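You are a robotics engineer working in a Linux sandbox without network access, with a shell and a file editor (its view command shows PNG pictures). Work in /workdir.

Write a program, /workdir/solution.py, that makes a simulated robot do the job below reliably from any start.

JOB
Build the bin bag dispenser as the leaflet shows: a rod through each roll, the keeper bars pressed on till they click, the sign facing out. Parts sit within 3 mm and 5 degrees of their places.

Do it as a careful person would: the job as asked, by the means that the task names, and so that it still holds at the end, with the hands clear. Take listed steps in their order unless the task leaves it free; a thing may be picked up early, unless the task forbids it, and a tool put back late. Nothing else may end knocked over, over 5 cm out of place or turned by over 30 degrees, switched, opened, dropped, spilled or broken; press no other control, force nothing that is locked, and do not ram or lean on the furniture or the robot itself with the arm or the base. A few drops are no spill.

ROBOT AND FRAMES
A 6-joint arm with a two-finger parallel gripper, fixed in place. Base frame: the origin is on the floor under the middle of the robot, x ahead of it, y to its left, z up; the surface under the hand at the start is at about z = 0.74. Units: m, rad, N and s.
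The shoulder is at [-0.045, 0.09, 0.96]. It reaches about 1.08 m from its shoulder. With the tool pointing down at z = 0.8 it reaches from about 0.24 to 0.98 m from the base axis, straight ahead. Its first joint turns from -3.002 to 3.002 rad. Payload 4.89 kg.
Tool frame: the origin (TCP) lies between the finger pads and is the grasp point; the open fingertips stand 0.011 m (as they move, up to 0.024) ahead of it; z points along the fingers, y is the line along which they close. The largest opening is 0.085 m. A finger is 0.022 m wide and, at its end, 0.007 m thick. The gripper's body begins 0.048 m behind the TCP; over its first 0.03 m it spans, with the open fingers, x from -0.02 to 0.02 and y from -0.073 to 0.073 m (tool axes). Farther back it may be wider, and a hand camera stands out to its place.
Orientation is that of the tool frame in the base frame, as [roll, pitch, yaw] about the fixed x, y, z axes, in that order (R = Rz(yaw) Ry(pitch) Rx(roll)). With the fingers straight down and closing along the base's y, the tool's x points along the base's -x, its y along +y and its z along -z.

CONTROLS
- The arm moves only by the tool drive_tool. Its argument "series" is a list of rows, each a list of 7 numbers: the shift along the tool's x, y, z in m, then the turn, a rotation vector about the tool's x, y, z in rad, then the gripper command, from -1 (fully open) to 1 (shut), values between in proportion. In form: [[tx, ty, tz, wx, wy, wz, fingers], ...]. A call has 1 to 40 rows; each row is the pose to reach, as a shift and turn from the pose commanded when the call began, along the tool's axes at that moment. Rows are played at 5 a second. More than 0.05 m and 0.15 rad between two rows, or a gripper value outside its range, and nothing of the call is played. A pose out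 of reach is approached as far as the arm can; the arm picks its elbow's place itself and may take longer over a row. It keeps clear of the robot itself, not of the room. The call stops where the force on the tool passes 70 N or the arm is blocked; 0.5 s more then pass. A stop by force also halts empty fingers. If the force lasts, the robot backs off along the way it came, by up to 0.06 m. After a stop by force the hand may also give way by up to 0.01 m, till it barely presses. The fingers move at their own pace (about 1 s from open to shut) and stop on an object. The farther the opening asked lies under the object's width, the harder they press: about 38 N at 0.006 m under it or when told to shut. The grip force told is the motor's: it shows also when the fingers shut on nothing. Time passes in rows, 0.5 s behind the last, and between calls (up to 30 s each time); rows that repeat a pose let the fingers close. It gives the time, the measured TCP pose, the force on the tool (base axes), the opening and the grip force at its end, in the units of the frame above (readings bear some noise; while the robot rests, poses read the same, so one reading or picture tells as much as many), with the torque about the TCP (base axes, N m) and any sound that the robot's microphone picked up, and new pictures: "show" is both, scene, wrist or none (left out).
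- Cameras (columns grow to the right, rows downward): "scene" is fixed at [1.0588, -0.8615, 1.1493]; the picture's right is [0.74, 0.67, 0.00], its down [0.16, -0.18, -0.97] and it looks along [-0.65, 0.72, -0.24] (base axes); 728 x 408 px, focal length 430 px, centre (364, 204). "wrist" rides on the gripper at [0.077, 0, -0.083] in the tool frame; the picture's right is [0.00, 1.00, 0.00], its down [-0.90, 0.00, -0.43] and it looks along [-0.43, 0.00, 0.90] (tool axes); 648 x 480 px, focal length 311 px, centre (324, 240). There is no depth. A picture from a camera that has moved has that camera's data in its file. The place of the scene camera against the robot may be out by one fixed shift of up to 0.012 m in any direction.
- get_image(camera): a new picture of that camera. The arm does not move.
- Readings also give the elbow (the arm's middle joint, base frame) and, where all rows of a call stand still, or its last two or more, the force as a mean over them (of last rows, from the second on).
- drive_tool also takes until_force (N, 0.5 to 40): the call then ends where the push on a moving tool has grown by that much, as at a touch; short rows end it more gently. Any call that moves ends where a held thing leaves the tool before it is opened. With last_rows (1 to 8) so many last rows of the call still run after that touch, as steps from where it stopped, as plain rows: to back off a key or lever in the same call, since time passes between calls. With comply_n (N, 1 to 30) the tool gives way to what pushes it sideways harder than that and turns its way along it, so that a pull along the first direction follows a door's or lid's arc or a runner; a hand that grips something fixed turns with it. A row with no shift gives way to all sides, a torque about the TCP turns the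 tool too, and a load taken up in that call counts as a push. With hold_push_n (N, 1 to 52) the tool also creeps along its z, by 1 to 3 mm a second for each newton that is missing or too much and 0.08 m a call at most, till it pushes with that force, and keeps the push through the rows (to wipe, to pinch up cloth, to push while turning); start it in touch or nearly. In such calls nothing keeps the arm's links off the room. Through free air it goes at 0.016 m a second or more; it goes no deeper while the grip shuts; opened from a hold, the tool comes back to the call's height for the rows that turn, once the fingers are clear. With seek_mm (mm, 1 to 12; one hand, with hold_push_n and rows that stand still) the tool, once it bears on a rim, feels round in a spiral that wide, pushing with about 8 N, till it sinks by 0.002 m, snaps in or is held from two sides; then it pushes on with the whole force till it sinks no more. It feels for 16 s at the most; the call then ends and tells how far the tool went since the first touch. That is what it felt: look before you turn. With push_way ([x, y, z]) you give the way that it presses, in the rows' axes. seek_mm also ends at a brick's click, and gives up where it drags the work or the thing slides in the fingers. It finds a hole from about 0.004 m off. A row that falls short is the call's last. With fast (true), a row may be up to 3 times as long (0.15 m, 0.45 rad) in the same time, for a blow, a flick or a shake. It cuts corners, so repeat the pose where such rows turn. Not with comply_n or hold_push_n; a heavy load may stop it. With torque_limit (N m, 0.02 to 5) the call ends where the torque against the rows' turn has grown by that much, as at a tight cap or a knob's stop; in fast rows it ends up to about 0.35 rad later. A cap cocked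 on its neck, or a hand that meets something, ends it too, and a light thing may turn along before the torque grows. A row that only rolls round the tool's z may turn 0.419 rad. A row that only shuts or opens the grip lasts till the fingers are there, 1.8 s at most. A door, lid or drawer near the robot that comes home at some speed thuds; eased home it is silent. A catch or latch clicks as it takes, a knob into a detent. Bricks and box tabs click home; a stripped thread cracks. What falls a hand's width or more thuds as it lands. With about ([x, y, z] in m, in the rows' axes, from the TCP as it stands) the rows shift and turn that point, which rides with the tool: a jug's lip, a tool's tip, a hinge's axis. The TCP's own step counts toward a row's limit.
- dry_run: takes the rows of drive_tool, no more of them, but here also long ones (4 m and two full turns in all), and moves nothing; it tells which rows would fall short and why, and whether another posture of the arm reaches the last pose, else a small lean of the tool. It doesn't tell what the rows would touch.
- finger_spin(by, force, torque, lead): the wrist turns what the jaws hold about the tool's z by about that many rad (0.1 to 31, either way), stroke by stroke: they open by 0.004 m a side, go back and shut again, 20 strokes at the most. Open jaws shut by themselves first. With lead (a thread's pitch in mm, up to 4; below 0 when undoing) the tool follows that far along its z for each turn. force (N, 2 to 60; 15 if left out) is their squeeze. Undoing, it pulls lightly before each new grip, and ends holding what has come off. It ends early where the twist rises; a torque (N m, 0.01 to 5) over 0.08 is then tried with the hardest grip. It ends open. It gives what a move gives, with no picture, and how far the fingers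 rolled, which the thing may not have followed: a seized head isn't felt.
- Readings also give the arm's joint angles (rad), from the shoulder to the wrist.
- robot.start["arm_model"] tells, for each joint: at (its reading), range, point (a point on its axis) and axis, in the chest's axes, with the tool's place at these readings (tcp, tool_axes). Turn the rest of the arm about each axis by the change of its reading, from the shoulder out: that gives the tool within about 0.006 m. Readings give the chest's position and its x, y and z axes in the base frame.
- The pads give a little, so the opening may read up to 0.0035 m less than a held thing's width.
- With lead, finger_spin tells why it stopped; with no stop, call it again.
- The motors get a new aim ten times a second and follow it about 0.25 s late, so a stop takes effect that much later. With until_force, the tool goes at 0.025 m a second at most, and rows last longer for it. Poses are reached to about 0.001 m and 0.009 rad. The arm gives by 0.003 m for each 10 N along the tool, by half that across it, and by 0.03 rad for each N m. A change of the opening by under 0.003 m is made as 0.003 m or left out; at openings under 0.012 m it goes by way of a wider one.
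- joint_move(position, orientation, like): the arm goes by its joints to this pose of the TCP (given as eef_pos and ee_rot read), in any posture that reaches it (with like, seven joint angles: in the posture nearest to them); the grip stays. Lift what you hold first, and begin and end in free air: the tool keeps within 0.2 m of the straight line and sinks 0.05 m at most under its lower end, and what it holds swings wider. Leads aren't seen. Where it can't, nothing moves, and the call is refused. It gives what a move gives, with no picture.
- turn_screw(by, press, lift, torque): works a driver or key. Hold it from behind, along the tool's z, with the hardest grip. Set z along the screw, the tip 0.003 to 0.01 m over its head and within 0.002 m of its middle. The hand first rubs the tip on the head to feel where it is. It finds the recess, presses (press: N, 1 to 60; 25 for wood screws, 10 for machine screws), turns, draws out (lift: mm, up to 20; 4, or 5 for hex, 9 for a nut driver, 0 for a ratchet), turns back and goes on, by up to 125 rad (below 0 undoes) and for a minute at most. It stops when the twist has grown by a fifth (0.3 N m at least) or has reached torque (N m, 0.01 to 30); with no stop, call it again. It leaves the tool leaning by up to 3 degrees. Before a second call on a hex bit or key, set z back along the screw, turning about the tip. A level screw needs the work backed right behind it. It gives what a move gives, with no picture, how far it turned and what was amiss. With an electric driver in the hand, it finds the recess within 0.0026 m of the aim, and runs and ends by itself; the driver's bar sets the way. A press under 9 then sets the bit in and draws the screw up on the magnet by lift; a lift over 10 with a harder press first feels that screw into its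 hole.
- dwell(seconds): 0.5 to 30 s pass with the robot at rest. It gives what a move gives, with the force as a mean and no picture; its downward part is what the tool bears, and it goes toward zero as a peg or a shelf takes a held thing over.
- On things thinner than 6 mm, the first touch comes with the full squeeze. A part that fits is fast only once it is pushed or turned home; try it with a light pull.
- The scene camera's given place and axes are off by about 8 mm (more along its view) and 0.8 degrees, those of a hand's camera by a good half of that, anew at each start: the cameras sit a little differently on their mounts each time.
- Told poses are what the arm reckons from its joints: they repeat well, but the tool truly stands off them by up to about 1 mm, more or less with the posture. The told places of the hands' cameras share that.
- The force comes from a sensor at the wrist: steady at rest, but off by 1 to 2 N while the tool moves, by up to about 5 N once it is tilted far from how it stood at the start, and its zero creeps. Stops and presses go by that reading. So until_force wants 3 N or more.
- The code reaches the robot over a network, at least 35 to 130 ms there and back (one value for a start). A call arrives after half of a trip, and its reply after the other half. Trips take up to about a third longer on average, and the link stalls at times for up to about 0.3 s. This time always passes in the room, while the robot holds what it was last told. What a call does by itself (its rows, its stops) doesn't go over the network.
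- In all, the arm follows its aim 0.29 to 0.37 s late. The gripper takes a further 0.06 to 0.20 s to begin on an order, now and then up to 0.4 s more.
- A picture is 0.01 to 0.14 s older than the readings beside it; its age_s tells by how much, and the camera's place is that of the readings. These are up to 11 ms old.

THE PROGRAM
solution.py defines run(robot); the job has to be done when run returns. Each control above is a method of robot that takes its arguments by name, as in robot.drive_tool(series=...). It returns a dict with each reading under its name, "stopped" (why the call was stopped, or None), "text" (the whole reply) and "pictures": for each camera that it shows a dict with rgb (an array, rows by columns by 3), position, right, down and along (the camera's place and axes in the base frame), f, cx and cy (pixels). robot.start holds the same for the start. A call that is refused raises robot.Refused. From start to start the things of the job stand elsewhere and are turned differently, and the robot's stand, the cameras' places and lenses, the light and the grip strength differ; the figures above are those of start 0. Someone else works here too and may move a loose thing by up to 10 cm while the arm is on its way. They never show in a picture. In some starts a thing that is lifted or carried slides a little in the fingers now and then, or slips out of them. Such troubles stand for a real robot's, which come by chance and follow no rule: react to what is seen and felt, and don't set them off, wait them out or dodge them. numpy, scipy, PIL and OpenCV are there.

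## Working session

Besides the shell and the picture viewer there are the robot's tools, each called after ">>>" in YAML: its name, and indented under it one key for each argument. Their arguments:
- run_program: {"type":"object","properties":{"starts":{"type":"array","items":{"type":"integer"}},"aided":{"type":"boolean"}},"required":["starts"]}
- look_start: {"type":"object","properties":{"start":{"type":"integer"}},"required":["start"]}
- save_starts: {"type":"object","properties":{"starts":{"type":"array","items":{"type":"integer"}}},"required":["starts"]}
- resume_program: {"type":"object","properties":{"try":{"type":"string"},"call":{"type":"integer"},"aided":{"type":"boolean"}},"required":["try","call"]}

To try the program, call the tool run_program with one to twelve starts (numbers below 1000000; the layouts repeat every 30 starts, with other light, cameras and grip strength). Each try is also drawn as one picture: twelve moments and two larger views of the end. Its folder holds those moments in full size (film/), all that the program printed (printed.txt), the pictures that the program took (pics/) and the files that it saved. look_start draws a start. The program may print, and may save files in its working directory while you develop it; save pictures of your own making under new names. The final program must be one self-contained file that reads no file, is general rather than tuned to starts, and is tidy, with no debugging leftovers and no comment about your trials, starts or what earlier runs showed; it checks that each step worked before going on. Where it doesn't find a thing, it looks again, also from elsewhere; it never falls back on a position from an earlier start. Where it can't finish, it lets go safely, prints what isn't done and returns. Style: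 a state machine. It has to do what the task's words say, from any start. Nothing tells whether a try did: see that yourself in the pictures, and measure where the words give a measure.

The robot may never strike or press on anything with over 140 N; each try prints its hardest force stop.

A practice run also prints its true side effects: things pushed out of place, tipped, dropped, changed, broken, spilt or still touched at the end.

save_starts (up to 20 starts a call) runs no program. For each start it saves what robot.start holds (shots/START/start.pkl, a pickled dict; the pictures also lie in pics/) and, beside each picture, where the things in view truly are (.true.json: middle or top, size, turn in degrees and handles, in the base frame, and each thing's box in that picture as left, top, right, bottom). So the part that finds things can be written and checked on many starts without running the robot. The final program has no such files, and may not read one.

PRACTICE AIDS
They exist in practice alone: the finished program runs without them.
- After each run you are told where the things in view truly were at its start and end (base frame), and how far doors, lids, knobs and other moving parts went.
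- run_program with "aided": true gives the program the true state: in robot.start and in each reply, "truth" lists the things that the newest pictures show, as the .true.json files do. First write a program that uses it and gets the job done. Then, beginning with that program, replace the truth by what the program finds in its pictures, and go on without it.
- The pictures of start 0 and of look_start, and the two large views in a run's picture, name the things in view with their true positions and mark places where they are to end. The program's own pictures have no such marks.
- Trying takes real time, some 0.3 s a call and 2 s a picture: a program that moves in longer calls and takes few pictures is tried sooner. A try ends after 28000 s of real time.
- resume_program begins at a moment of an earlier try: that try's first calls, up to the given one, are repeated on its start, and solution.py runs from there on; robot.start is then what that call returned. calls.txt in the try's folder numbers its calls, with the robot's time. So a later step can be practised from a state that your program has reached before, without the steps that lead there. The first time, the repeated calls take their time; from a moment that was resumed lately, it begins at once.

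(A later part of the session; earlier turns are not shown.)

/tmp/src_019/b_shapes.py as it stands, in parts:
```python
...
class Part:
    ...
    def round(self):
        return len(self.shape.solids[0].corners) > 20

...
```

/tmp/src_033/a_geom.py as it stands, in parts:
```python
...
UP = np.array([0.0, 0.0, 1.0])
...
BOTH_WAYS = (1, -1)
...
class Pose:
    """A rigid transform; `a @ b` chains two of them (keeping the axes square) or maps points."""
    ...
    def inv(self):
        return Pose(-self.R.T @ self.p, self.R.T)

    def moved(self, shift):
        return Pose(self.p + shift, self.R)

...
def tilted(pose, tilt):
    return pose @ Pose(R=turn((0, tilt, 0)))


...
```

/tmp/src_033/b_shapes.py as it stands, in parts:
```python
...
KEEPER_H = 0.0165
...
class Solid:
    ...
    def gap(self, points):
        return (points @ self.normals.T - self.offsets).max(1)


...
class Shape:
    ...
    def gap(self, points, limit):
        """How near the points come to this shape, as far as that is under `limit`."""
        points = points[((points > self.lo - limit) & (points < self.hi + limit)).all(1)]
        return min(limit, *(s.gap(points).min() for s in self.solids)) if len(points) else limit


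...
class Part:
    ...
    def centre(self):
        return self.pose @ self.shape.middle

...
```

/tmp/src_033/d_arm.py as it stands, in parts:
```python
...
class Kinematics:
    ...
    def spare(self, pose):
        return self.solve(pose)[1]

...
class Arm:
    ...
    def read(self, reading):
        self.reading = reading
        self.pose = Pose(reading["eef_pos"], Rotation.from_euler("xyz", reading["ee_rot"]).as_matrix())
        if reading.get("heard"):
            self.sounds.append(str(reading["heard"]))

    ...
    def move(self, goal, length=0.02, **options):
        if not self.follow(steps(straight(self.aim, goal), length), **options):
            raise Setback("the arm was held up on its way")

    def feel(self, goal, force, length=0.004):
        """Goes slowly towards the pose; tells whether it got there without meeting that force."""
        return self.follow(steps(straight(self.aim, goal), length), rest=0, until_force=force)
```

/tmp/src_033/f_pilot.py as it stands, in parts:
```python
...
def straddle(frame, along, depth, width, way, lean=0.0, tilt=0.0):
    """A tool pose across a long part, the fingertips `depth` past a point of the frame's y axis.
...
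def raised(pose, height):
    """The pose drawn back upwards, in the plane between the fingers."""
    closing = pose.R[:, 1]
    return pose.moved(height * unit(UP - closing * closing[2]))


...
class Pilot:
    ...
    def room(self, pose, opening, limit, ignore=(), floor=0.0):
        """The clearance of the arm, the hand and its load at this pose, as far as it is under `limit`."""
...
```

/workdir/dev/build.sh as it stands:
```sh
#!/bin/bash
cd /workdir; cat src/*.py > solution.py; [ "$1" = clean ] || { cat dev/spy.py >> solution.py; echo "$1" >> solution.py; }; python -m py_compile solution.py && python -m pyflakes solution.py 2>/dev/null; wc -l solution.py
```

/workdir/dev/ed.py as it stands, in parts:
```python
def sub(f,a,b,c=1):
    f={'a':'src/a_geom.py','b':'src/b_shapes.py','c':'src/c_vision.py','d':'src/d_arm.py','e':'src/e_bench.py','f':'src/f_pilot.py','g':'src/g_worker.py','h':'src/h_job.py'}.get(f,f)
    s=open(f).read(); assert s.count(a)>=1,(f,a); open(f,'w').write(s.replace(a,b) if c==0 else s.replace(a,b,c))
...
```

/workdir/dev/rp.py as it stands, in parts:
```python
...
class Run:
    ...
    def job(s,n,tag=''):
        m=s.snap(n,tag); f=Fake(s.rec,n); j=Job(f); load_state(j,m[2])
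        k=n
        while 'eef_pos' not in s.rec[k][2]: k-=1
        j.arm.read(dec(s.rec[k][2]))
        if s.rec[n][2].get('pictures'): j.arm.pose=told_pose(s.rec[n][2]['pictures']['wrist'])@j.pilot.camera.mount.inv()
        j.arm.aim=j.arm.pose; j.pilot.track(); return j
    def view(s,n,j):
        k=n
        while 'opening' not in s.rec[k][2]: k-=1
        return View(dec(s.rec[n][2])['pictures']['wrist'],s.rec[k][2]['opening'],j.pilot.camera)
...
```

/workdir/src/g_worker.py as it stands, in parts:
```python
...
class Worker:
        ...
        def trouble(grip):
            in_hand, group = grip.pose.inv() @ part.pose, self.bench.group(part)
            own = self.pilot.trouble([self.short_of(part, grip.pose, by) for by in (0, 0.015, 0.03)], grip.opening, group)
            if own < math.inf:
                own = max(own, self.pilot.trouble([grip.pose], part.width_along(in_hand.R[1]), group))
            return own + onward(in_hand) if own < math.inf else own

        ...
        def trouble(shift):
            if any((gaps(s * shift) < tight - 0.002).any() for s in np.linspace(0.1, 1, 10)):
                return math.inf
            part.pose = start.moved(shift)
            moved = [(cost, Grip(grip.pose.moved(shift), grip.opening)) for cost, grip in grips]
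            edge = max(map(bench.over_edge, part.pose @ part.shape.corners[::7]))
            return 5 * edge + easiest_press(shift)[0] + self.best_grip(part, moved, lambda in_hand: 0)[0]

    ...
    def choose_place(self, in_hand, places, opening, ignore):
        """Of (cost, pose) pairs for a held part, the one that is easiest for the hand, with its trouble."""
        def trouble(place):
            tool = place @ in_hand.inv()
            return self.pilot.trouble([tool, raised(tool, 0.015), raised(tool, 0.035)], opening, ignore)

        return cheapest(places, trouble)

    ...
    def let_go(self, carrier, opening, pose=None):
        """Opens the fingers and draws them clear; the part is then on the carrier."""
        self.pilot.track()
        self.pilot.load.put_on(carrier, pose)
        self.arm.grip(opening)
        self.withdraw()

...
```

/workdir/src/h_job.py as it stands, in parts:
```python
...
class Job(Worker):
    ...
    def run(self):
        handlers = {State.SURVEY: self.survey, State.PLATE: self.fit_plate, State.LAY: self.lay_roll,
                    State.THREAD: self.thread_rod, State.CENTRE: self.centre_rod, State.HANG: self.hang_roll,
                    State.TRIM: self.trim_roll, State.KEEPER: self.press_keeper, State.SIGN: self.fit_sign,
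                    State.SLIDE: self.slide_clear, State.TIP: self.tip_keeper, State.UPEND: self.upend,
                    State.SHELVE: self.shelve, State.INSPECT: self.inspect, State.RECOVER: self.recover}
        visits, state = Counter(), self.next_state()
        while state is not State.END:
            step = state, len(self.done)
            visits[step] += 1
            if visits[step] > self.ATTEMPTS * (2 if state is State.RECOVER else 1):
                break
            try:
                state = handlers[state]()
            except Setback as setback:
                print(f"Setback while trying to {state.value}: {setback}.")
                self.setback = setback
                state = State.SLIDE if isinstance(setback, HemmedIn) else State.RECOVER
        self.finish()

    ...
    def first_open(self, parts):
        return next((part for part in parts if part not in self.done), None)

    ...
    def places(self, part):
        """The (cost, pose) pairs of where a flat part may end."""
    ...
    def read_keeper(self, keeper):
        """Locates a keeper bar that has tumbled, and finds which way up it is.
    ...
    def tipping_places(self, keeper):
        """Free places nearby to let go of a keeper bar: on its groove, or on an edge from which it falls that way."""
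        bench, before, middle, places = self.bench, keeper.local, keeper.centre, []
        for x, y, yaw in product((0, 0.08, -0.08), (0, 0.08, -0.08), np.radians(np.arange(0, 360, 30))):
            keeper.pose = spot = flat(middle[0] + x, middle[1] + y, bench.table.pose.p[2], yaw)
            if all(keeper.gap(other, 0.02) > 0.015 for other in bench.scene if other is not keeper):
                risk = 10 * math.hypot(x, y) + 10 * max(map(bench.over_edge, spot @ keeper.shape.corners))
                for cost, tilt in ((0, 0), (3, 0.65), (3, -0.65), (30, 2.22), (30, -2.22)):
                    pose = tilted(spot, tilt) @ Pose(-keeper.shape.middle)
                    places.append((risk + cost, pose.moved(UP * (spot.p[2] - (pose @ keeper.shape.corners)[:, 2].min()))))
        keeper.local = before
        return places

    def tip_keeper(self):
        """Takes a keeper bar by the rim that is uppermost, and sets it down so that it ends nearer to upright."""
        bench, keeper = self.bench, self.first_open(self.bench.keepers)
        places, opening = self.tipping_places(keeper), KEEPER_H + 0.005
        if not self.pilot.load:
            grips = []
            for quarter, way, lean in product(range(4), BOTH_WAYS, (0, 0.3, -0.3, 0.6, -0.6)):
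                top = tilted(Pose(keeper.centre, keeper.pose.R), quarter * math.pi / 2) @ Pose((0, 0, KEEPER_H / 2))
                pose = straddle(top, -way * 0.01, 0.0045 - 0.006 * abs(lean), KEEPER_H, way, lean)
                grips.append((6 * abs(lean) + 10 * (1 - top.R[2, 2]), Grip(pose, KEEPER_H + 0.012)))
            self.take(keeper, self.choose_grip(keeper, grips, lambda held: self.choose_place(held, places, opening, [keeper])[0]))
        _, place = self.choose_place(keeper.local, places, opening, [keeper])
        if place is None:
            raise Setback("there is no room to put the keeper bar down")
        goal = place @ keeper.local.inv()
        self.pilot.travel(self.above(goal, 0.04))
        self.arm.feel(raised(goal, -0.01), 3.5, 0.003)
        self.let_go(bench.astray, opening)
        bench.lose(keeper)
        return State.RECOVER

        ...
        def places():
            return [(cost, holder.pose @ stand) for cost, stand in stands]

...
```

```bash
cd /workdir && sed -n 140,300p src/b_shapes.py; cat dev/rp.py; cat dev/spy.py
```

```text
def plate_shape():
    half, foot, bevel, notch = 0.105, 0.002, 0.003, 0.0065
    body = [(foot - half, 0), (half - foot, 0), (half, foot), (half, NOTCH_FLOOR), (-half, NOTCH_FLOOR), (-half, foot)]
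    cuts = [-half] + [y + s * notch for y in (-NOTCH_PITCH, 0, NOTCH_PITCH) for s in (-1, 1)] + [half]
    widths = [bevel] + [0.004] * 6 + [bevel]
    teeth = [[(a, NOTCH_FLOOR), (b, NOTCH_FLOOR), (b, PLATE_H - bevel), (b - wb, PLATE_H), (a + wa, PLATE_H),
              (a, PLATE_H - bevel)] for a, b, wa, wb in zip(cuts[::2], cuts[1::2], widths[::2], widths[1::2])]
    return Shape([Solid(outline, 0, *span(0.003), SLATE) for outline in [body] + teeth])


def sign_shape():
    """The print is on the side towards -x, with its blue field towards -y."""
    return Shape([box(span(0.002), span(SIGN_HALF), (0, SIGN_H), WHITE),
                  box((-0.00205, -0.002), span(0.0725), (0.002, SIGN_H - 0.002), PRINT)])


def rack_shape():
    solids = [box(span(0.063), span(0.085), (0, RACK_FLOOR), WOOD)]
    for x, slot in ((-RACK_PITCH, 0.0034), (0.0, 0.0034), (RACK_PITCH, 0.0024)):
        solids += [box((x + s * slot, x + s * (slot + 0.006)), span(0.06), (RACK_FLOOR, RIB_TOP), WOOD)
                   for s in (-1, 1)]
    return Shape(solids)


def rest_shape():
    solids = [box((0.05 * s, 0.06 * s), span(0.06), (0, 0.006), WOOD) for s in (-1, 1)]
    for y in span(0.066):
        solids.append(box(span(0.06), span(0.006, y), (0, REST_ROD_Z - ROD_R), WOOD))
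        solids += [box((a * s, b * s), span(0.006, y), (REST_ROD_Z - ROD_R, 0.022), WOOD)
                   for a, b in ((0.007, 0.033), (0.047, 0.06)) for s in (-1, 1)]
    return Shape(solids)


def roll_shape(paint):
    return Shape(chamfered(ROLL_R, ROLL_HALF, 0.001, ROLL_R - 0.001, paint, 28) +
                 [barrel(0.0124, *span(ROLL_HALF + 1e-4), WOOD, 20), barrel(BORE_R, *span(ROLL_HALF + 2e-4), BORE, 20)])


def rod_shape():
    return Shape(chamfered(ROD_R + 0.0001, ROD_HALF, 0.003, 0.0046, STEEL, 14))


def keeper_shape():
    return Shape([box(span(0.008), span(0.1095), (0, KEEPER_H), ORANGE)])


def leaflet_shape():
    """A board on a stand; its lower edge runs along x, and it leans back along y."""
    return Shape([Solid([(0, 0.002), (0.003, 0), (0.155, 0.263), (0.152, 0.265)], 0, *span(0.21), BOARD),
                  Solid([(0.01, 0), (0.15, 0), (0.15, 0.245)], 0, *span(0.15), PRINT)])


@lru_cache(None)
def hand_shape(millimetres):
    """Fingers, links, body and camera in the tool frame, at an opening of so many millimetres."""
    tip, inner = tips_ahead(millimetres / 1000), millimetres / 2000
    finger = [(inner, tip), (inner, tip - 0.057), (inner + 0.031, tip - 0.057), (inner + 0.031, tip - 0.047),
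              (inner + 0.008, tip)]
    links = [(0.008, -0.095), (0.07, -0.095), (max(0.058, inner + 0.031), -0.065), (inner + 0.031, tip - 0.047),
             (inner + 0.004, tip - 0.04), (0.007, -0.075)]
    solids = []
    for outline, half in ((finger, 0.0115), (links, 0.02)):
        solids.append(Solid(outline, 0, *span(half), PRINT))
        solids.append(Solid([(-y, z) for y, z in reversed(outline)], 0, *span(half), PRINT))
    solids.append(box(span(0.02), span(0.03), (-0.078, -0.05), PRINT))
    solids.append(barrel(0.042, -0.24, -0.078, PRINT, 12, axis=2))
    solids.append(box((-0.059, -0.03), span(0.024), (-0.13, -0.084), PRINT))
    solids.append(box((0.04, 0.102), span(0.022), (-0.122, -0.082), PRINT))
    return Shape(solids)


def pads_shape(opening):
    """The dark rubber of the two pads in the tool frame, and the fingers behind it."""
    tip, inner = tips_ahead(opening), opening / 2 + 0.0002
    outline = [(tip - 0.034, -0.011), (tip - 0.004, -0.011), (tip, -0.006), (tip, 0.005), (tip - 0.004, 0.011),
               (tip - 0.034, 0.011)]
    solids = []
    for s in (-1, 1):
        solids += [Solid(outline, 1, *sorted((s * inner, s * (inner + 0.002))), BLACK),
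                   Solid(outline, 1, *sorted((s * (inner + 0.002), s * (inner + 0.007))), PRINT),
                   box(span(0.02), (s * (inner - 0.01), s * (inner + 0.01)), (-0.06, tip - 0.034), PRINT)]
    return Shape(solids)


class Part:
    """A thing whose pose is kept relative to the thing that carries it.

    `width` is what the fingers span when they take it the usual way. When it is lost, its `berths` (where it last
    stood and where it was to go, each a carrier and a pose on it) and its `home` are the first places to look in.
    """

    def __init__(self, name, shape, carrier=None, local=Pose(), width=0.0):
        self.name, self.shape, self.width = name, shape, width
        self.carrier, self.local = carrier, local
        self.round = shape is not None and len(shape.solids[0].corners) > 20
        self.lost, self.tumbled = False, False
        self.home, self.berths = (carrier, local), []

    @property
    def pose(self):
        return self.local if self.carrier is None else self.carrier.pose @ self.local

    @pose.setter
    def pose(self, pose):
        self.local = pose if self.carrier is None else self.carrier.pose.inv() @ pose

    @property
    def centre(self):
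        return self.pose @ self.shape.middle

    @property
    def known(self):
        return not self.lost and (self.carrier is None or self.carrier.known)

    @property
    def threaded(self):
        return self.round and self.carrier.round

    @property
    def on_end(self):
        return abs(self.pose.R[2, 1]) > 0.7

    def flipped(self, *rotvec):
        """The pose after a turn about its own middle and axes."""
        return self.pose @ Pose(self.shape.middle, turn(rotvec)) @ Pose(-self.shape.middle)

    def width_along(self, way):
        """How thick it is along this one of its own directions."""
        return self.width if self.round else 2 * self.shape.half[np.abs(way).argmax()]

    def put_on(self, carrier, pose=None):
        self.carrier, self.pose = carrier, pose or self.pose

    def goes_with(self, other):
        return self is other or (self.carrier is not None and self.carrier.goes_with(other))

    def gap(self, other, limit):
        """How near two parts come, as far as that is under `limit`."""
        there = other.pose.inv() @ self.pose
        if np.linalg.norm(there @ self.shape.middle - other.shape.middle) > self.shape.radius + other.shape.radius + limit:
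            return limit
        return min(other.shape.gap(there @ self.shape.probes, limit), self.shape.gap(there.inv() @ other.shape.probes, limit))


def cast(parts, origin, rays):
    """Distance to, paint of and normal of what each ray meets first."""
    depth, paint, facing = np.full(len(rays), np.inf), np.full(len(rays), NOTHING), np.zeros((len(rays), 3))
    origin = np.broadcast_to(origin, rays.shape)
    for part in parts:
        pose = part.pose
        start, way = pose.inv() @ origin, rays @ pose.R
        near = np.flatnonzero(np.linalg.norm(np.cross(part.shape.middle - start, way), axis=1) < part.shape.radius)
        for solid in part.shape.solids if len(near) else ():
            t, normal = solid.entry(start[near], way[near])
            first = t < depth[near]
            hit = near[first]
            depth[hit], paint[hit], facing[hit] = t[first], solid.paint, normal[first] @ pose.R.T
    return depth, paint, facing
"""offline: restore a Job at a snapshot of a run"""
import glob
exec(open('dev/lib.py').read())
_s=open('dev/spy.py').read(); exec(_s[:_s.index('RESUME=None')])
def rundir(r):
    a=str(r).split('_'); return glob.glob(f'runs/{int(a[0]):03d}_start'+(a[1] if len(a)>1 else '*'))[0]
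def dec(l):
    l=dict(l)
    if l.get('pictures'): l['pictures']={c:dict(p,rgb=cv2.imdecode(p['rgb'],1)) if np.ndim(p['rgb'])<3 else p for c,p in l['pictures'].items()}
    return l
class Stop(Exception): pass
class Fake:
    class Refused(Exception): pass
    def __init__(s,rec,n=0): s.rec=rec; s.start=dec(rec[0][2]); s.n=n; s.live=False
    def __getattr__(s,name):
        def call(**kw):
            if not s.live or s.n+1>=len(s.rec) or s.rec[s.n+1][0]!=name: raise Stop((s.n,name))
            s.n+=1; return dec(s.rec[s.n][2])
        return call
class Run:
    def __init__(s,r): s.dir=rundir(r); s.rec,s.models=pickle.load(open(s.dir+'/rec.pkl','rb'))
    def snap(s,n,tag=''):
        c=[m for m in s.models if m[0]<=n and tag in m[1]]
        return c[-1]
    def job(s,n,tag=''):
        m=s.snap(n,tag); f=Fake(s.rec,n); j=Job(f); load_state(j,m[2])
        k=n
        while 'eef_pos' not in s.rec[k][2]: k-=1
        j.arm.read(dec(s.rec[k][2]))
        if s.rec[n][2].get('pictures'): j.arm.pose=told_pose(s.rec[n][2]['pictures']['wrist'])@j.pilot.camera.mount.inv()
        j.arm.aim=j.arm.pose; j.pilot.track(); return j
    def view(s,n,j):
        k=n
        while 'opening' not in s.rec[k][2]: k-=1
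        return View(dec(s.rec[n][2])['pictures']['wrist'],s.rec[k][2]['opening'],j.pilot.camera)
    def show(s,ns,scale=1,tag='',crop=None):
        ims=[]
        for n in ns:
            j=s.job(n,tag); im=draw(s.view(n,j),j.bench.scene,scale=scale)
            if crop: im=im[crop[1]*scale:crop[3]*scale,crop[0]*scale:crop[2]*scale].copy()
            cv2.putText(im,str(n),(5,18),0,0.6,(0,255,255),2); ims.append(im)
        return ims
def save(ims,cols=2,path='v/a.png'):
    while len(ims)%cols and len(ims)>cols: ims=ims+[ims[0]*0]
    cv2.imwrite(path,np.vstack([np.hstack(ims[i:i+cols]) for i in range(0,len(ims),cols)]))
if __name__=='__main__' and len(sys.argv)>2 and sys.argv[0].endswith('rp.py'):
    save(Run(sys.argv[1]).show([int(a) for a in sys.argv[2:]],scale=2 if len(sys.argv)==3 else 1))


# ================================================================ development spy (not part of the program)
import pickle, sys, time, traceback
_NAMES={'base':'dispenser base','leaflet':'dispenser leaflet','sign':'colour sign','blue roll':'blue bag roll','green roll':'green bag roll','black roll':'black bag roll'}
class Spy:
    def __init__(s,robot):
        s.r=robot; s.start=robot.start; s.Refused=robot.Refused; s.n=0; s.rec=[]; s.out=open('log.txt','w'); s.truth=robot.start.get('truth') or []; s.t=0; s.pics=0; s.models=[]; s.job=[]; s.plan=None; s.left=None
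        s.keep('start',{},robot.start)
    def keep(s,name,kw,l):
        m={k:v for k,v in l.items() if k not in('pictures','text')}
        if l.get('pictures'):
            m['pictures']={c:dict(p,rgb=cv2.imencode('.png',np.asarray(p['rgb']))[1]) for c,p in l['pictures'].items() if c=='wrist'}; s.truth=l.get('truth') or []; s.pics+=1
        s.rec.append((name,kw,m))
    def drop(s,kw):
        j=s.job[0] if s.job else None; p=j and j.pilot.load; rows=kw['series']
        if not p: s.left=None
        if not p or not DROPS or 'until_force' in kw or j.arm.asked: return False
        key=p.name.split()[-1]+('+rod' if len(j.bench.group(p))>1 else '')
        if s.plan is None:
            s.rng=np.random.default_rng(int(abs(s.start['eef_pos'][0])*1e4)+DROPS[0]); s.plan=list(DROPS[1])
        if key not in s.plan: return False
        if s.left is None: s.left=int(s.rng.integers(*(DROPS[2] if len(DROPS)>2 else (8,24))))
        if s.left>=len(rows): s.left-=len(rows); return False
        s.plan.remove(key); k=max(s.left,1); s.left=None
        l=s.r.drive_tool(series=rows[:k]); s.n+=1; s.keep('drive_tool',dict(series=rows[:k]),l)
        for g in (1-2*(l['opening']+0.012)/0.085,1):
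            kw2=dict(series=[[0,0,0,0,0,0,float(max(g,-1))]]); l=s.r.drive_tool(**kw2); s.n+=1; s.keep('drive_tool',kw2,l)
        s.say(f"    .{s.n} DROP {key} row {k}/{len(rows)} {l['eef_pos']} o={l['opening']}"); s.dropped=dict(l,stopped='dropped'); return True
    def say(s,*a): print(*a,file=s.out); s.out.flush()
    def __getattr__(s,name):
        def call(**kw):
            if name=='drive_tool' and s.drop(kw): return s.dropped
            l=getattr(s.r,name)(**kw); s.n+=1; s.keep(name,kw,l); s.t=l.get('t',s.t)
            if name=='drive_tool':
                odd=[k[:12]+':'+str(v)[:70] for k,v in l.items() if k.startswith(('out of','heard'))]+(['STOP '+l['stopped'][:60]] if l['stopped'] else [])
                s.say(f"    .{s.n} t={l['t']} {len(kw['series'])}r {kw.get('until_force','')} {l['eef_pos']} F{l['ft_force']} o={l['opening']}",*odd)
            return l
        return call
    def error(s,part):
        ts=[t for t in s.truth if t['name']==_NAMES.get(part.name,part.name)]
        if not ts: return ''
        c=part.pose@(0,0.0965,0.1325) if part.name=='leaflet' else part.centre
        t=min(ts,key=lambda t:np.linalg.norm(c-t['centre']))
        return 'err %s tilt %s'%((part.pose.R.T@(c-t['centre'])*1000).round(1).tolist(),t['tilt'])
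def dump_state(j):
    b=j.bench; cam=j.pilot.camera; al=[b.table,b.hand]+b.parts+[b.astray]
    return dict(parts=[(p.local.p.tolist(),p.local.R.tolist(),al.index(p.carrier) if p.carrier else None,p.lost) for p in al],tumbled=[p.tumbled for p in al],
        cam=(cam.error.p.tolist(),cam.error.R.tolist(),None if cam.grey is None else cam.grey.tolist(),cam.mask_margin),done=[al.index(p) for p in j.done],surveyed=j.surveyed,berths=[[(al.index(c),q.p.tolist(),q.R.tolist()) for c,q in p.berths] for p in al],asked=j.arm.asked,front=b.front and (b.front.p.tolist(),b.front.R.tolist()))
def load_state(j,s):
    b=j.bench; cam=j.pilot.camera; al=[b.table,b.hand]+b.parts+[b.astray]
    for p,(q,R,c,lost) in zip(al,s['parts']): p.local=Pose(q,R); p.carrier=None if c is None else al[c]; p.lost=lost
    for p,bs in zip(al,s.get('berths',[])): p.berths=[(al[c],Pose(q,R)) for c,q,R in bs]
    for p,t in zip(al,s.get('tumbled',[])): p.tumbled=t
    cam.error=Pose(*s['cam'][:2]); cam.grey=np.float32(s['cam'][2]); cam.mask_margin=s['cam'][3]; j.done.clear(); j.done.update(al[i] for i in s['done']); j.surveyed=s['surveyed']; j.arm.asked=s['asked']; b.front=s.get('front') and Pose(*s['front'])
def verdict(spy):
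    try:
        ts=spy.r.get_image(camera='scene')['truth']; b=next(t for t in ts if t['name']=='dispenser base'); F=flat(*b['centre'][:2],0,math.radians(b['yaw']))@Pose((0,0.01,0)); out=[]
        want={'side plate':[(x,0,.781) for x in(-.095,.095)],'keeper bar':[(x,0,.815) for x in(-.095,.095)],'rod':[(0,y,.796) for y in(-.072,0,.072)],'colour sign':[(0,-.124,.766)],'blue bag roll':[(0,.072,.792)],'green bag roll':[(0,0,.792)],'black bag roll':[(0,-.072,.792)]}
        for t in ts:
            if t['name'] in want: e=min((F.inv()@np.array(t['centre'])-w for w in want[t['name']]),key=np.linalg.norm)*1000; out.append('%s %.1f'%(t['name'].split()[0],np.linalg.norm(e))+('(%.1f)'%e[0] if t['name'][-3:] in('rod','oll') else ''))
        spy.say('VERDICT',len(out),', '.join(out))
    except Exception as e: spy.say('VERDICT ?',e)
RESUME=None
_run=run
def run(robot):
    spy=Spy(robot); job=spy.job
    def snap(tag):
        b=job[0].bench; cam=job[0].pilot.camera
        spy.models.append((spy.n,tag,dump_state(job[0])))
    def wrap_(cls,name,show):
        f=getattr(cls,name)
        def g(self,*a,**k):
            r=f(self,*a,**k); show(self,r,*a,**k); return r
        setattr(cls,name,g)
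    def ev(b,views,p): return '%d/%d/%d'%tuple(100*np.array(evidence(views,b.scene,p))[:3])
    def on_borne(b,r,views,p,*a): spy.say(f'  seen#{spy.n}',p.name,bool(r),ev(b,views,p),spy.error(p)); snap('seen '+p.name)
    def on_one(b,r,v,p): spy.say(f'  one#{spy.n}',p.name,bool(r),np.round(evidence([v],b.scene,*b.group(p)),2).tolist(),spy.error(p)); snap('one '+p.name)
    def on_find(b,r,views,p,*a,**k): spy.say(f'  find#{spy.n}',p.name,r,ev(b,views,p) if r else '',p.centre.round(3)); snap('find '+p.name)
    def on_cal(b,r,views,*a,**k): c=views[0].camera.error; spy.say('  cal',(c.p*1000).round(1),(rotvec_of(c.R)*1000).round(1),b.table.pose.p[2].round(4)); snap('cal')
    wrap_(Bench,'borne_out',on_borne); wrap_(Bench,'confirm_as_one',on_one); wrap_(Bench,'find',on_find); wrap_(Bench,'calibrate',on_cal)
    wrap_(Bench,'find_again',lambda b,r,v,p,*a: (spy.say(f'  fallen#{spy.n}',p.name,r,p.carrier.name,p.centre.round(3),p.pose.R[2].round(2),spy.error(p)),snap('fallen')))
    wrap_(View,'blue_field',lambda v,r,*a: spy.say('  blue %.2f'%r)); wrap_(View,'groove',lambda v,r,*a: r is not None and spy.say('  groove %.2f'%r))
    wrap_(Job,'push_rod',lambda j,r,rod,c: (spy.say(f'  pushrod#{spy.n}',r,'at %.1f'%(rod.local.p[1]*1000)),snap('rod')))
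    wrap_(Job,'choose_grip',lambda j,r,p,*a: spy.say('  grip',p.name,(p.pose.inv()@r.pose).p.round(3),r.pose.R[:,2].round(2),'cpu %.0f'%time.process_time()))
    wrap_(Job,'hook_in',lambda j,r,*a: spy.say('  hook',r,(j.bench.sign.local@j.bench.sign.shape.middle*1000).round(1)))
    wrap_(Job,'pushed_along',lambda j,r,*a: spy.say('  pushed',r))
    wrap_(Bench,'gone',lambda b,r,v: r and spy.say('  gone',[p.name for p in r]))
    wrap_(Job,'next_state',lambda j,r: (spy.say('==',r.name,spy.n,'t',spy.t,'cpu %.0f'%time.process_time()),snap('== '+r.name)))
    wrap_(Job,'seated',lambda j,r,p: (spy.say('  seated',r,(p.local.p*1000).round(1),spy.error(p)),snap('seated')))
    def on_load(j,r,v):
        p=j.pilot.load; spy.say(f'  load#{spy.n}',p.name,ev(j.bench,[v],p),(p.local@p.shape.middle*1000).round(1).tolist(),'pitch %.1f'%math.degrees(math.asin(p.local.R[2,1])),'slope %.1f'%math.degrees(math.asin(p.pose.R[2,1])),spy.error(p)); snap('load')
    wrap_(Job,'measure_load',on_load)
    init=Job.__init__
    def init2(self,r):
        job.append(self); init(self,r)
        if ONLY and not ONLY(self,self.bench.sign): self.done.add(self.bench.sign)
        if RESUME: load_state(self,RESUME); self.pilot.track()
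    Job.__init__=init2
    si=Setback.__init__
    def si2(self,*a): spy.say('!!',*a); snap('setback'); si(self,*a)
    Setback.__init__=si2
    if ONLY:
        fo=Job.first_open
        Job.first_open=lambda j,parts: fo(j,[p for p in parts if ONLY(j,p)])
    try: _run(spy)
    except BaseException:
        spy.say(traceback.format_exc()); print(traceback.format_exc()[-600:])
    finally:
        verdict(spy)
        pickle.dump((spy.rec,spy.models),open('rec.pkl','wb'))
DROPS=None; ONLY=None
```

```bash
cd /workdir && cat > /tmp/t3.py <<'EOF'
exec(open('dev/rp.py').read())
import time
for r,n in (('33_11',106),('33_15',144),('33_18',104),('32_5',33)):
    R=Run(r); j=R.job(n,'seen keeper'); b=j.bench; k=j.first_open(b.keepers)
    ns=[m[0] for m in R.models if m[1]=='seen keeper bar' and m[0]<=n][-2:]; vs=[R.view(q,j) for q in ns]
    it=iter(vs); j.locate=lambda *a: next(it); j.read_keeper(k)
    pl=j.tipping_places(k); print(r,len(pl),k.centre.round(3),k.pose.R[2].round(2),k.carrier.name, j.pilot.load)
    for quarter, way, lean in product(range(4), BOTH_WAYS, (0, 0.3)):
        top = tilted(Pose(k.centre, k.pose.R), quarter * math.pi / 2) @ Pose((0, 0, KEEPER_H / 2))
        pose = straddle(top, -way * 0.01, 0.0045 - 0.006 * abs(lean), KEEPER_H, way, lean)
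        if pose.R[2,2]<-0.25:
            ih=pose.inv()@k.pose
            print('  ',quarter,way,lean,j.pilot.trouble([pose],KEEPER_H+0.012,[k]), j.choose_place(ih,pl,0.0215,[k])[0])
EOF
dev/build.sh >/dev/null; python /tmp/t3.py
```

```text
33_11 150 [0.7   0.153 0.748] [-0.  0. -1.] table None
   2 1 0 inf inf
   2 1 0.3 inf inf
   2 -1 0 inf inf
   2 -1 0.3 inf inf
33_15 160 [0.838 0.182 0.749] [-1. -0.  0.] table None
   3 1 0 inf 32.74482957500039
   3 1 0.3 inf 33.77731841027418
   3 -1 0 inf 32.74482957500047
   3 -1 0.3 inf 33.77731841027407
33_18 70 [0.844 0.181 0.749] [-0.  0. -1.] table None
   2 1 0 inf inf
   2 1 0.3 inf inf
   2 -1 0 3.1106983481040356 inf
   2 -1 0.3 1.6880959798168256 inf
32_5 40 [0.587 0.277 0.748] [-1. -0.  0.] table None
   3 1 0 inf 32.74482957500039
   3 1 0.3 inf 33.77731841027418
   3 -1 0 inf 32.74482957500039
   3 -1 0.3 inf 34.10868926017255
```

```bash
cd /workdir && cat > /tmp/t3.py <<'EOF'
exec(open('dev/rp.py').read())
import time
for r,n in (('33_11',106),('33_15',144),('33_18',104),('32_5',33)):
    R=Run(r); j=R.job(n,'seen keeper'); b=j.bench; k=j.first_open(b.keepers)
    ns=[m[0] for m in R.models if m[1]=='seen keeper bar' and m[0]<=n][-2:]; vs=[R.view(q,j) for q in ns]
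    it=iter(vs); j.locate=lambda *a: next(it); j.read_keeper(k)
    pl=j.tipping_places(k); print(r,len(pl),k.centre.round(3),k.pose.R[2].round(2),k.carrier.name, [(p.name,round(k.gap(p,0.05),3)) for p in b.scene if p is not k and k.gap(p,0.05)<0.05])
    for quarter, way, lean in product(range(4), BOTH_WAYS, (0,)):
        top = tilted(Pose(k.centre, k.pose.R), quarter * math.pi / 2) @ Pose((0, 0, KEEPER_H / 2))
        pose = straddle(top, -way * 0.01, 0.0045 - 0.006 * abs(lean), KEEPER_H, way, lean)
        if pose.R[2,2]<-0.25:
            ih=pose.inv()@k.pose
            print('  ',quarter,way,lean,j.pilot.kinematics.spare(pose),j.pilot.room(pose,KEEPER_H+0.012,0.02,[k]))
            for c,p in pl[:5]:
                tool=p@ih.inv()
                print('      ',round(c,1),tool.R[:,2].round(2),round(j.pilot.kinematics.spare(tool),3),round(j.pilot.room(tool,0.0215,0.02,[k]),4), (p@k.shape.middle).round(3))
            break
EOF
python /tmp/t3.py
```

```text
33_11 150 [0.7   0.153 0.748] [-0.  0. -1.] table [('keeper bar', np.float64(-0.0))]
   2 1 0 0.08556188624723848 -0.003954374428102092
       9.4 [-0. -0.  1.] -0.072 -0.3219 [0.7   0.073 0.748]
       12.4 [0.   0.61 0.8 ] -0.029 -0.2637 [0.7   0.073 0.752]
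       12.4 [-0.   -0.61  0.8 ] -0.069 -0.2637 [0.7   0.073 0.752]
       39.4 [ 0.   0.8 -0.6] 0.06 -0.0014 [0.7   0.073 0.752]
       39.4 [-0.  -0.8 -0.6] 0.027 -0.0014 [0.7   0.073 0.752]
33_15 160 [0.838 0.182 0.749] [-1. -0.  0.] table [('plate rack', np.float64(0.049)), ('keeper bar', np.float64(0.001))]
   3 1 0 0.04760883935930782 -0.003954374428102196
       4.5 [-0.5   0.87  0.  ] -0.117 -0.0618 [0.838 0.102 0.749]
       7.5 [-0.4   0.69 -0.61] -0.003 -0.0013 [0.838 0.102 0.752]
       7.5 [-0.4   0.69  0.61] -0.198 -0.2121 [0.838 0.102 0.752]
       34.5 [ 0.3  -0.52 -0.8 ] 0.037 0.003 [0.838 0.102 0.752]
       34.5 [ 0.3  -0.52  0.8 ] -0.135 -0.2901 [0.838 0.102 0.752]
33_18 70 [0.844 0.181 0.749] [-0.  0. -1.] table [('plate rack', np.float64(0.01)), ('keeper bar', np.float64(0.01)), ('sign', np.float64(0.024))]
   2 1 0 0.027233650936059284 -0.0026151439674295847
       0.8 [-0.  0.  1.] -0.272 -0.3219 [0.924 0.181 0.749]
       3.8 [0.61 0.   0.8 ] -0.114 -0.3242 [0.924 0.181 0.752]
       3.8 [-0.61  0.    0.8 ] -0.359 -0.2637 [0.924 0.181 0.752]
       30.8 [ 0.8  0.  -0.6] 0.182 -0.0101 [0.924 0.181 0.752]
       30.8 [-0.8  0.  -0.6] -0.214 -0.0014 [0.924 0.181 0.752]
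32_5 40 [0.587 0.277 0.748] [-1. -0.  0.] table [('base', np.float64(0.001)), ('plate rack', np.float64(-0.001)), ('side plate', np.float64(0.015))]
   3 1 0 0.04859719138877566 -0.00524154301943186
       0.8 [0.5  0.87 0.  ] -0.147 -0.1517 [0.587 0.197 0.748]
       3.8 [ 0.4   0.69 -0.61] 0.025 -0.0013 [0.587 0.197 0.751]
       3.8 [0.4  0.69 0.61] 0.073 -0.2394 [0.587 0.197 0.751]
       30.8 [-0.3  -0.52 -0.8 ] 0.098 0.003 [0.587 0.197 0.751]
       30.8 [-0.3  -0.52  0.8 ] -0.051 -0.2639 [0.587 0.197 0.751]
```

```bash
cd /workdir && cat > /tmp/e.py <<'EOF'
exec(open('dev/ed.py').read())
sub('h','''                    places.append((risk + cost, pose.moved(UP * (spot.p[2] - (pose @ keeper.shape.corners)[:, 2].min()))))
''','''                    lift = spot.p[2] + 0.004 - (pose @ keeper.shape.corners)[:, 2].min()
                    places.append((risk + cost, pose.moved(lift * UP)))
''')
sub('h','''        self.arm.feel(raised(goal, -0.01), 3.5, 0.003)
        self.let_go(bench.astray, opening)
''','''        self.arm.feel(goal.moved(-0.008 * UP), 3.5, 0.003)
        self.arm.move(self.arm.aim.moved(0.002 * UP), rest=0)
        self.let_go(bench.astray, opening)
''')
sub('h','''            except Setback as setback:
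                print(f"Setback while trying to {state.value}: {setback}.")''','''            except (Setback, ArithmeticError, ValueError, cv2.error) as setback:
                print(f"Setback while trying to {state.value}: {setback}.")''')
EOF
python /tmp/e.py; dev/build.sh; python /tmp/t3.py | head -30; cat src/c_vision.py | sed -n 1,270p
```

```text
2673 solution.py
33_11 150 [0.7   0.153 0.748] [-0.  0. -1.] table [('keeper bar', np.float64(-0.0))]
   2 1 0 0.08556188624723848 -0.003954374428102092
       9.4 [-0. -0.  1.] -0.07 -0.3179 [0.7   0.073 0.752]
       12.4 [0.   0.61 0.8 ] -0.027 -0.2597 [0.7   0.073 0.756]
       12.4 [-0.   -0.61  0.8 ] -0.067 -0.2597 [0.7   0.073 0.756]
       39.4 [ 0.   0.8 -0.6] 0.06 0.0026 [0.7   0.073 0.756]
       39.4 [-0.  -0.8 -0.6] 0.027 0.0026 [0.7   0.073 0.756]
33_15 160 [0.838 0.182 0.749] [-1. -0.  0.] table [('plate rack', np.float64(0.049)), ('keeper bar', np.float64(0.001))]
   3 1 0 0.04760883935930782 -0.003954374428102196
       4.5 [-0.5   0.87  0.  ] -0.116 -0.0578 [0.838 0.102 0.753]
       7.5 [-0.4   0.69 -0.61] -0.004 0.0027 [0.838 0.102 0.756]
       7.5 [-0.4   0.69  0.61] -0.197 -0.2081 [0.838 0.102 0.756]
       34.5 [ 0.3  -0.52 -0.8 ] 0.037 0.007 [0.838 0.102 0.756]
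       34.5 [ 0.3  -0.52  0.8 ] -0.133 -0.2861 [0.838 0.102 0.756]
33_18 70 [0.844 0.181 0.749] [-0.  0. -1.] table [('plate rack', np.float64(0.01)), ('keeper bar', np.float64(0.01)), ('sign', np.float64(0.024))]
   2 1 0 0.027233650936059284 -0.0026151439674295847
       0.8 [-0.  0.  1.] -0.271 -0.3179 [0.924 0.181 0.753]
       3.8 [0.61 0.   0.8 ] -0.112 -0.3202 [0.924 0.181 0.756]
       3.8 [-0.61  0.    0.8 ] -0.358 -0.2597 [0.924 0.181 0.756]
       30.8 [ 0.8  0.  -0.6] 0.182 -0.0068 [0.924 0.181 0.756]
       30.8 [-0.8  0.  -0.6] -0.214 0.0026 [0.924 0.181 0.756]
32_5 40 [0.587 0.277 0.748] [-1. -0.  0.] table [('base', np.float64(0.001)), ('plate rack', np.float64(-0.001)), ('side plate', np.float64(0.015))]
   3 1 0 0.04859719138877566 -0.00524154301943186
       0.8 [0.5  0.87 0.  ] -0.147 -0.1477 [0.587 0.197 0.752]
       3.8 [ 0.4   0.69 -0.61] 0.025 0.0027 [0.587 0.197 0.755]
       3.8 [0.4  0.69 0.61] 0.073 -0.2354 [0.587 0.197 0.755]
       30.8 [-0.3  -0.52 -0.8 ] 0.098 0.007 [0.587 0.197 0.755]
       30.8 [-0.3  -0.52  0.8 ] -0.049 -0.2599 [0.587 0.197 0.755]


# ---------------------------------------------------------------- seeing

REMAP_LIMIT = 30000      # OpenCV samples no more points than this in a row


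def between(value, lo, hi, soft):
    return np.clip((value - lo) / soft + 0.5, 0, 1) * np.clip((hi - value) / soft + 0.5, 0, 1)


def told_pose(picture):
    axes = np.column_stack([picture[k] for k in ("right", "down", "along")])
    return Pose(picture["position"], Rotation.from_matrix(axes).as_matrix())


class Camera:
    """The hand camera: its lens, how it really sits against its told place, and the table's grey in it."""

    def __init__(self, picture, tool):
        self.mount, self.error = tool.inv() @ told_pose(picture), Pose()
        self.f, self.centre = picture["f"], vec(picture["cx"], picture["cy"]) - 0.5
        self.size = np.shape(picture["rgb"])[:2]
        self.grey = None
        self.mask_margin = 20

    def project(self, local):
        depth = np.maximum(local[..., 2], 1e-3)
        return local[..., :2] / depth[..., None] * self.f + self.centre, depth

    def beside_hand(self, opening):
        """The pixels that the hand leaves free."""
        hand = np.zeros(self.size, np.uint8)
        for solid in hand_shape(round(opening * 1000)).solids[:5]:
            pixels, _ = self.project((self.mount @ self.error).inv() @ solid.corners)
            cv2.fillConvexPoly(hand, cv2.convexHull(np.clip(pixels, -4000, 4000).round().astype(np.int32)), 1)
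        clear = 1 - cv2.dilate(hand, np.ones((2 * self.mask_margin + 1,) * 2, np.uint8))
        clear[:4] = clear[-4:] = clear[:, :4] = clear[:, -4:] = 0
        return clear

    def learn_grey(self, pictures):
        """Takes the commonest tint among the lighter pixels for that of the table."""
        pixels = np.vstack([cv2.blur(np.asarray(p["rgb"], np.float32), (3, 3))[:self.size[0] // 2:4, ::4].reshape(-1, 3)
                            for p in pictures]) + 1
        light = pixels.mean(1)
        pixels = pixels[light > 0.6 * np.percentile(light, 85)]
        tint = np.log(pixels[:, [0, 2]] / pixels[:, 1:2])
        counts, a, b = np.histogram2d(*tint.T, bins=60, range=[(-0.3, 0.3), (-0.4, 0.2)])
        i, j = np.unravel_index(cv2.GaussianBlur(counts, (0, 0), 1.5).argmax(), counts.shape)
        off = np.linalg.norm(tint - (a[i] + 0.005, b[j] + 0.005), axis=1)
        self.grey = np.median(pixels[off < 0.04], axis=0).astype(np.float32)


class Edges:
    """Outline points of a part, and for each the edges that the picture shows along its outward normal."""

    def __init__(self, view, part, scene, reach):
        self.view, self.reach = view, reach
        self.points, self.pixels, along, self.across, change, either, self.crease = view.outline(part, scene)
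        way = view.project(self.points + 1e-3 * part.pose.R[:, 1])[0] - self.pixels
        self.endwise = np.abs((way * self.across).sum(1)) > 0.6 * np.linalg.norm(way, axis=1)
        self.weight = np.where(either & ~self.crease, 0.5, 1)
        steps = np.arange(-reach - 1.0, reach + 1.01, 0.5)
        line = self.pixels[:, None] + steps[None, :, None] * self.across[:, None]
        profile = sum(view.sample(view.rgb, line + s * along[:, None]) for s in (-1, 0, 1)) / 3
        slope = ((profile[:, 2:] - profile[:, :-2]) * change[:, None]).sum(2)
        slope[either] = np.abs(slope[either])
        a, b, c = slope[:, :-2], slope[:, 1:-1], slope[:, 2:]
        self.strength = np.where((b >= a) & (b > c), b, 0)
        self.shifts = steps[2:-2] + 0.25 * ((a - c) / np.minimum(a - 2 * b + c, -1e-6)).clip(-1, 1)

    @staticmethod
    def sureness(strength):
        return np.clip((strength - 0.02) / 0.04, 0, 1)

    def strongest(self):
        """How far out each point's strongest edge is, and how surely it is seen."""
        merit = self.strength * (1 - 0.5 * (self.shifts / self.reach) ** 2)
        pick = np.arange(len(merit)), merit.argmax(1)
        return self.shifts[pick], self.sureness(merit[pick]) * self.weight

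    def merits(self):
        """How much each edge counts; a point's weaker edges count for a little less than its strongest."""
        relative = self.strength / (self.strength.max(1, keepdims=True) + 1e-9)
        return self.sureness(self.strength) * (0.4 + 0.6 * relative) * self.weight[:, None]

    def support(self, points):
        """For each set of moved outline points, the share of side points plus that of end points that lie on edges."""
        bump = np.exp(-0.5 * (np.arange(-5, 6) / 2.0) ** 2)
        hits = np.zeros((len(self.points), self.strength.shape[1] + 12))
        for k, height in enumerate(bump):
            band = hits[:, 1 + k:1 + k + self.strength.shape[1]]
            np.maximum(band, height * self.sureness(self.strength), out=band)
        hits -= cv2.blur(hits, (25, 1))
        shift = ((self.view.project(points)[0] - self.pixels) * self.across).sum(-1)
        column = np.clip(np.round(2 * (shift + self.reach)).astype(int) + 6, 0, hits.shape[1] - 1)
        share = np.where(self.endwise, 1 / max(self.endwise.sum(), 3), 1 / max((~self.endwise).sum(), 8))
        return hits[np.arange(len(self.points)), column] @ share


class View:
    """One picture of the hand camera."""

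    def __init__(self, picture, opening, camera):
        self.told, self.camera, self.opening = told_pose(picture), camera, opening
        self.rgb = cv2.GaussianBlur(np.asarray(picture["rgb"], np.float32), (0, 0), 0.7) / camera.grey
        self.clear = camera.beside_hand(opening)
        self.maps = {}

    @property
    def pose(self):
        return self.told @ self.camera.error

    @classmethod
    def of_fingers(cls, shots, camera):
        """What stays the same in pictures taken at one opening, as a view in the tool frame."""
        picture, opening = shots[0]
        view = cls({**picture, "rgb": np.median([p["rgb"] for p, _ in shots], axis=0)}, opening, camera)
        view.told, view.clear = camera.mount, np.ones_like(view.clear)
        return view

    def project(self, points):
        return self.camera.project(self.pose.inv() @ points)

    def rays(self, pixels):
        local = np.column_stack([(pixels - self.camera.centre) / self.camera.f, np.ones(len(pixels))])
        return (local / np.linalg.norm(local, axis=1, keepdims=True)) @ self.pose.R.T

    @cached_property
    def shades(self):
        """Each pixel's lightness, and how much redder and bluer than green it is."""
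        r, g, b = (cv2.GaussianBlur(self.rgb, (0, 0), 0.7) + 0.03).transpose(2, 0, 1)
        return (r + g + b) / 3, np.log(r / g), np.log(b / g)

    def within(self, *bands):
        return math.prod(between(shade, *band) for shade, band in zip(self.shades, bands))

    def likeness(self, paint):
        """How much each pixel looks like this paint, from 0 to 1."""
        if paint not in self.maps:
            self.maps[paint] = self.within(*BANDS[paint])
            if paint == SLATE:
                self.maps[paint] = np.maximum(self.maps[paint], self.within(*PLAIN_SLATE))
        return self.maps[paint]

    def standing_out(self, paint):
        """How much each pixel looks like a part of this paint and unlike the table or a shadow."""
        light = self.shades[0]

        def lighter(size):
            return light / (cv2.morphologyEx(light, cv2.MORPH_OPEN, np.ones((size, size), np.uint8)) + 0.02)

        if paint == STEEL:
            glint = between(lighter(9), 1.25, 99, 0.2) * between(light, 0.9, 99, 0.3)
            return cv2.dilate(glint * self.likeness(STEEL), np.ones((2, 2), np.uint8))
        if paint == WHITE:
            white = self.likeness(WHITE) * between(lighter(55), 1.08, 99, 0.1) * between(light, 1.15, 99, 0.15)
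            return np.max([white] + [self.likeness(k) for k in (BLUE, GREEN, BLACK)], axis=0)
        return self.within(*PLAIN_SLATE) if paint == SLATE else self.likeness(paint)

    @staticmethod
    def sample(image, pixels):
        """Values of an image at pixels given as rows of points."""
        if not pixels.size:
            return np.zeros(pixels.shape[:2] + image.shape[2:])
        if pixels.shape[1] > REMAP_LIMIT:
            return np.hstack([View.sample(image, half) for half in np.array_split(pixels, 2, axis=1)])
        pixels = pixels.astype(np.float32)
        return cv2.remap(image, pixels[..., 0], pixels[..., 1], cv2.INTER_LINEAR)

    def shows(self, pixels):
        return self.sample(self.clear, pixels[None])[0] > 0

    def outline(self, part, scene):
        """Edge points of a part at which this view should show a change of paint or, from close by, of shade.

        Creases and bare steel may be lighter on either side, so their edges count either way.
        """
        shape, pose, eye = part.shape, part.pose, self.pose.p
        sight = pose.inv() @ eye - shape.points
        front1, front2 = (shape.face1 * sight).sum(1) > 0, (shape.face2 * sight).sum(1) > 0
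        close = (np.linalg.norm(sight, axis=1) < 0.2) & (part.width > 0)
        index = np.flatnonzero(np.where(close | (shape.paints != shape.paints[0]), front1 | front2, front1 != front2))
        points = pose @ shape.points[index]
        pixels, depth = self.project(points)
        along = self.project(points + 1e-3 * shape.tangents[index] @ pose.R.T)[0] - pixels
        stretch = np.linalg.norm(along, axis=1) + 1e-9
        along /= stretch[:, None]
        keep = (depth > 0.03) & (stretch > 0.1e-3 * self.camera.f / depth) & self.shows(pixels)
        index, points, pixels, along = (a[keep] for a in (index, points, pixels, along))
        across = along[:, ::-1] * (1, -1)
        distance = np.linalg.norm(points - eye, axis=1)
        (d1, p1, n1), (d2, p2, n2) = (cast(scene, eye, self.rays(pixels + s * across)) for s in (-0.8, 0.8))
        own = shape.paints[index]
        crease = close[index] & (p1 == p2) & ((n1 * n2).sum(1) < 0.85) & (np.abs(along[:, 0]) > 0.9)
        first = np.where(crease, np.abs(d1 - distance) < np.abs(d2 - distance), p1 == own)
        keep = ((p1 != p2) | crease) & (p1 != PRINT) & (p2 != PRINT) & (np.where(first, p1, p2) == own)
        keep &= np.abs(np.where(first, d1, d2) - distance) < 0.03
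        keep &= np.where(first, d2, d1) > distance - 0.003
        change = COLOURS[p2] - COLOURS[p1]
        either = crease | (np.minimum(p1, p2) <= PALE) & (np.maximum(p1, p2) == STEEL)
        change -= change.mean(1, keepdims=True) * np.maximum(BY_TINT[p1], BY_TINT[p2])[:, None]
        change[either] = 1.0
        size = np.linalg.norm(change, axis=1)
        keep &= size > 0.1
        outward = np.where(first, 1.0, -1.0)[:, None]
        return (points[keep], pixels[keep], along[keep], (across * outward)[keep],
                (change * outward)[keep] / size[keep, None], either[keep], crease[keep])

    def surface(self, part, scene):
        """A grid of the pixels in which the part should show, with its paint there."""
        corners, _ = self.project(part.pose @ part.shape.corners)
        lo, hi = np.clip([corners.min(0), corners.max(0)], 0, self.camera.size[::-1])
        pixels = np.mgrid[lo[0]:hi[0]:3.0, lo[1]:hi[1]:3.0].reshape(2, -1).T
        pixels = pixels[self.shows(pixels)]
        depth, paint, normal = cast([part], self.pose.p, self.rays(pixels))
        paint[(paint == WHITE) & (normal[:, 2] < 0.5)] = STEEL       # in the shade it may be any grey
        pixels, depth, paint = (a[paint != NOTHING] for a in (pixels, depth, paint))
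        keep = cast([p for p in scene if p is not part], self.pose.p, self.rays(pixels))[0] > depth
        return pixels[keep], paint[keep]

    def colours(self, part, scene):
        """For pixels in which the part should show a telling paint, how much they look like it."""
        return [self.likeness(k)[int(v), int(u)] for (u, v), k in zip(*self.surface(part, scene))
                if k not in (PALE, PRINT)]

    def favour(self, part, scene, rival):
        """Of the pixels that tell the part's pose from a rival one, the share that speaks for the rival."""
        twin, paint = Part(part.name, part.shape, local=rival), part.shape.paints[0]
        others = [p for p in scene if p is not part]
        pixels = np.vstack([self.surface(p, others)[0] for p in (part, twin)])
        first, second = (cast(others + [p], self.pose.p, self.rays(pixels))[1] == paint for p in (part, twin))
        alike = self.sample(self.likeness(paint), pixels[None])[0]
        return np.where(second, alike, 1 - alike)[first != second].sum() / max((first != second).sum(), 10)

    def hidden(self, points, scene):
        """Which of the points are out of the picture or behind something."""
        sight = points - self.pose.p
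        lengths = np.linalg.norm(sight, axis=1)
        return ~self.shows(self.project(points)[0]) | (cast(scene, self.pose.p, sight / lengths[:, None])[0] < lengths - 0.004)

    def face_colours(self, part, scene, x, y, z):
        """The colours at those points of a grid in the part's frame that this view shows."""
        points = part.pose @ np.stack(np.meshgrid(x, y, z), -1).reshape(-1, 3)
        return self.sample(self.rgb, self.project(points[~self.hidden(points, scene)])[0][None])[0] + 0.03

    def blue_field(self, sign, scene):
        """How blue the picture is where the blue field of the sign's print should be."""
        r, _, b = self.face_colours(sign, scene, -0.002, np.linspace(-0.068, -0.032, 12), np.linspace(0.006, 0.03, 9)).T
        return np.log(b / r).sum() / max(len(r), 20)

    def groove(self, keeper, scene):
        """How much darker than its rims a line along the keeper bar's underside is; None if that does not show."""
        strips = [self.face_colours(keeper, scene, x, np.linspace(-0.09, 0.09, 40), 0)[:, 0]
                  for x in np.linspace(-0.0075, 0.0075, 21)]
        if unit(keeper.centre - self.pose.p) @ keeper.pose.R[:, 2] < 0.3 or min(map(len, strips)) < 8:
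            return None
        profile = np.array([np.median(strip) for strip in strips])
        rims = np.minimum(np.maximum.accumulate(profile), np.maximum.accumulate(profile[::-1])[::-1])
        return (1 - profile / rims)[4:-4].max()


class Freedom:
    """The motions open to a part, and how far each is expected to go.

    `spread` has six entries: shifts along, then turns about, the axes of `frame`.
    """

    def __init__(self, part, spread, frame=None):
        self.part, self.spread = part, np.array(spread, float)
```

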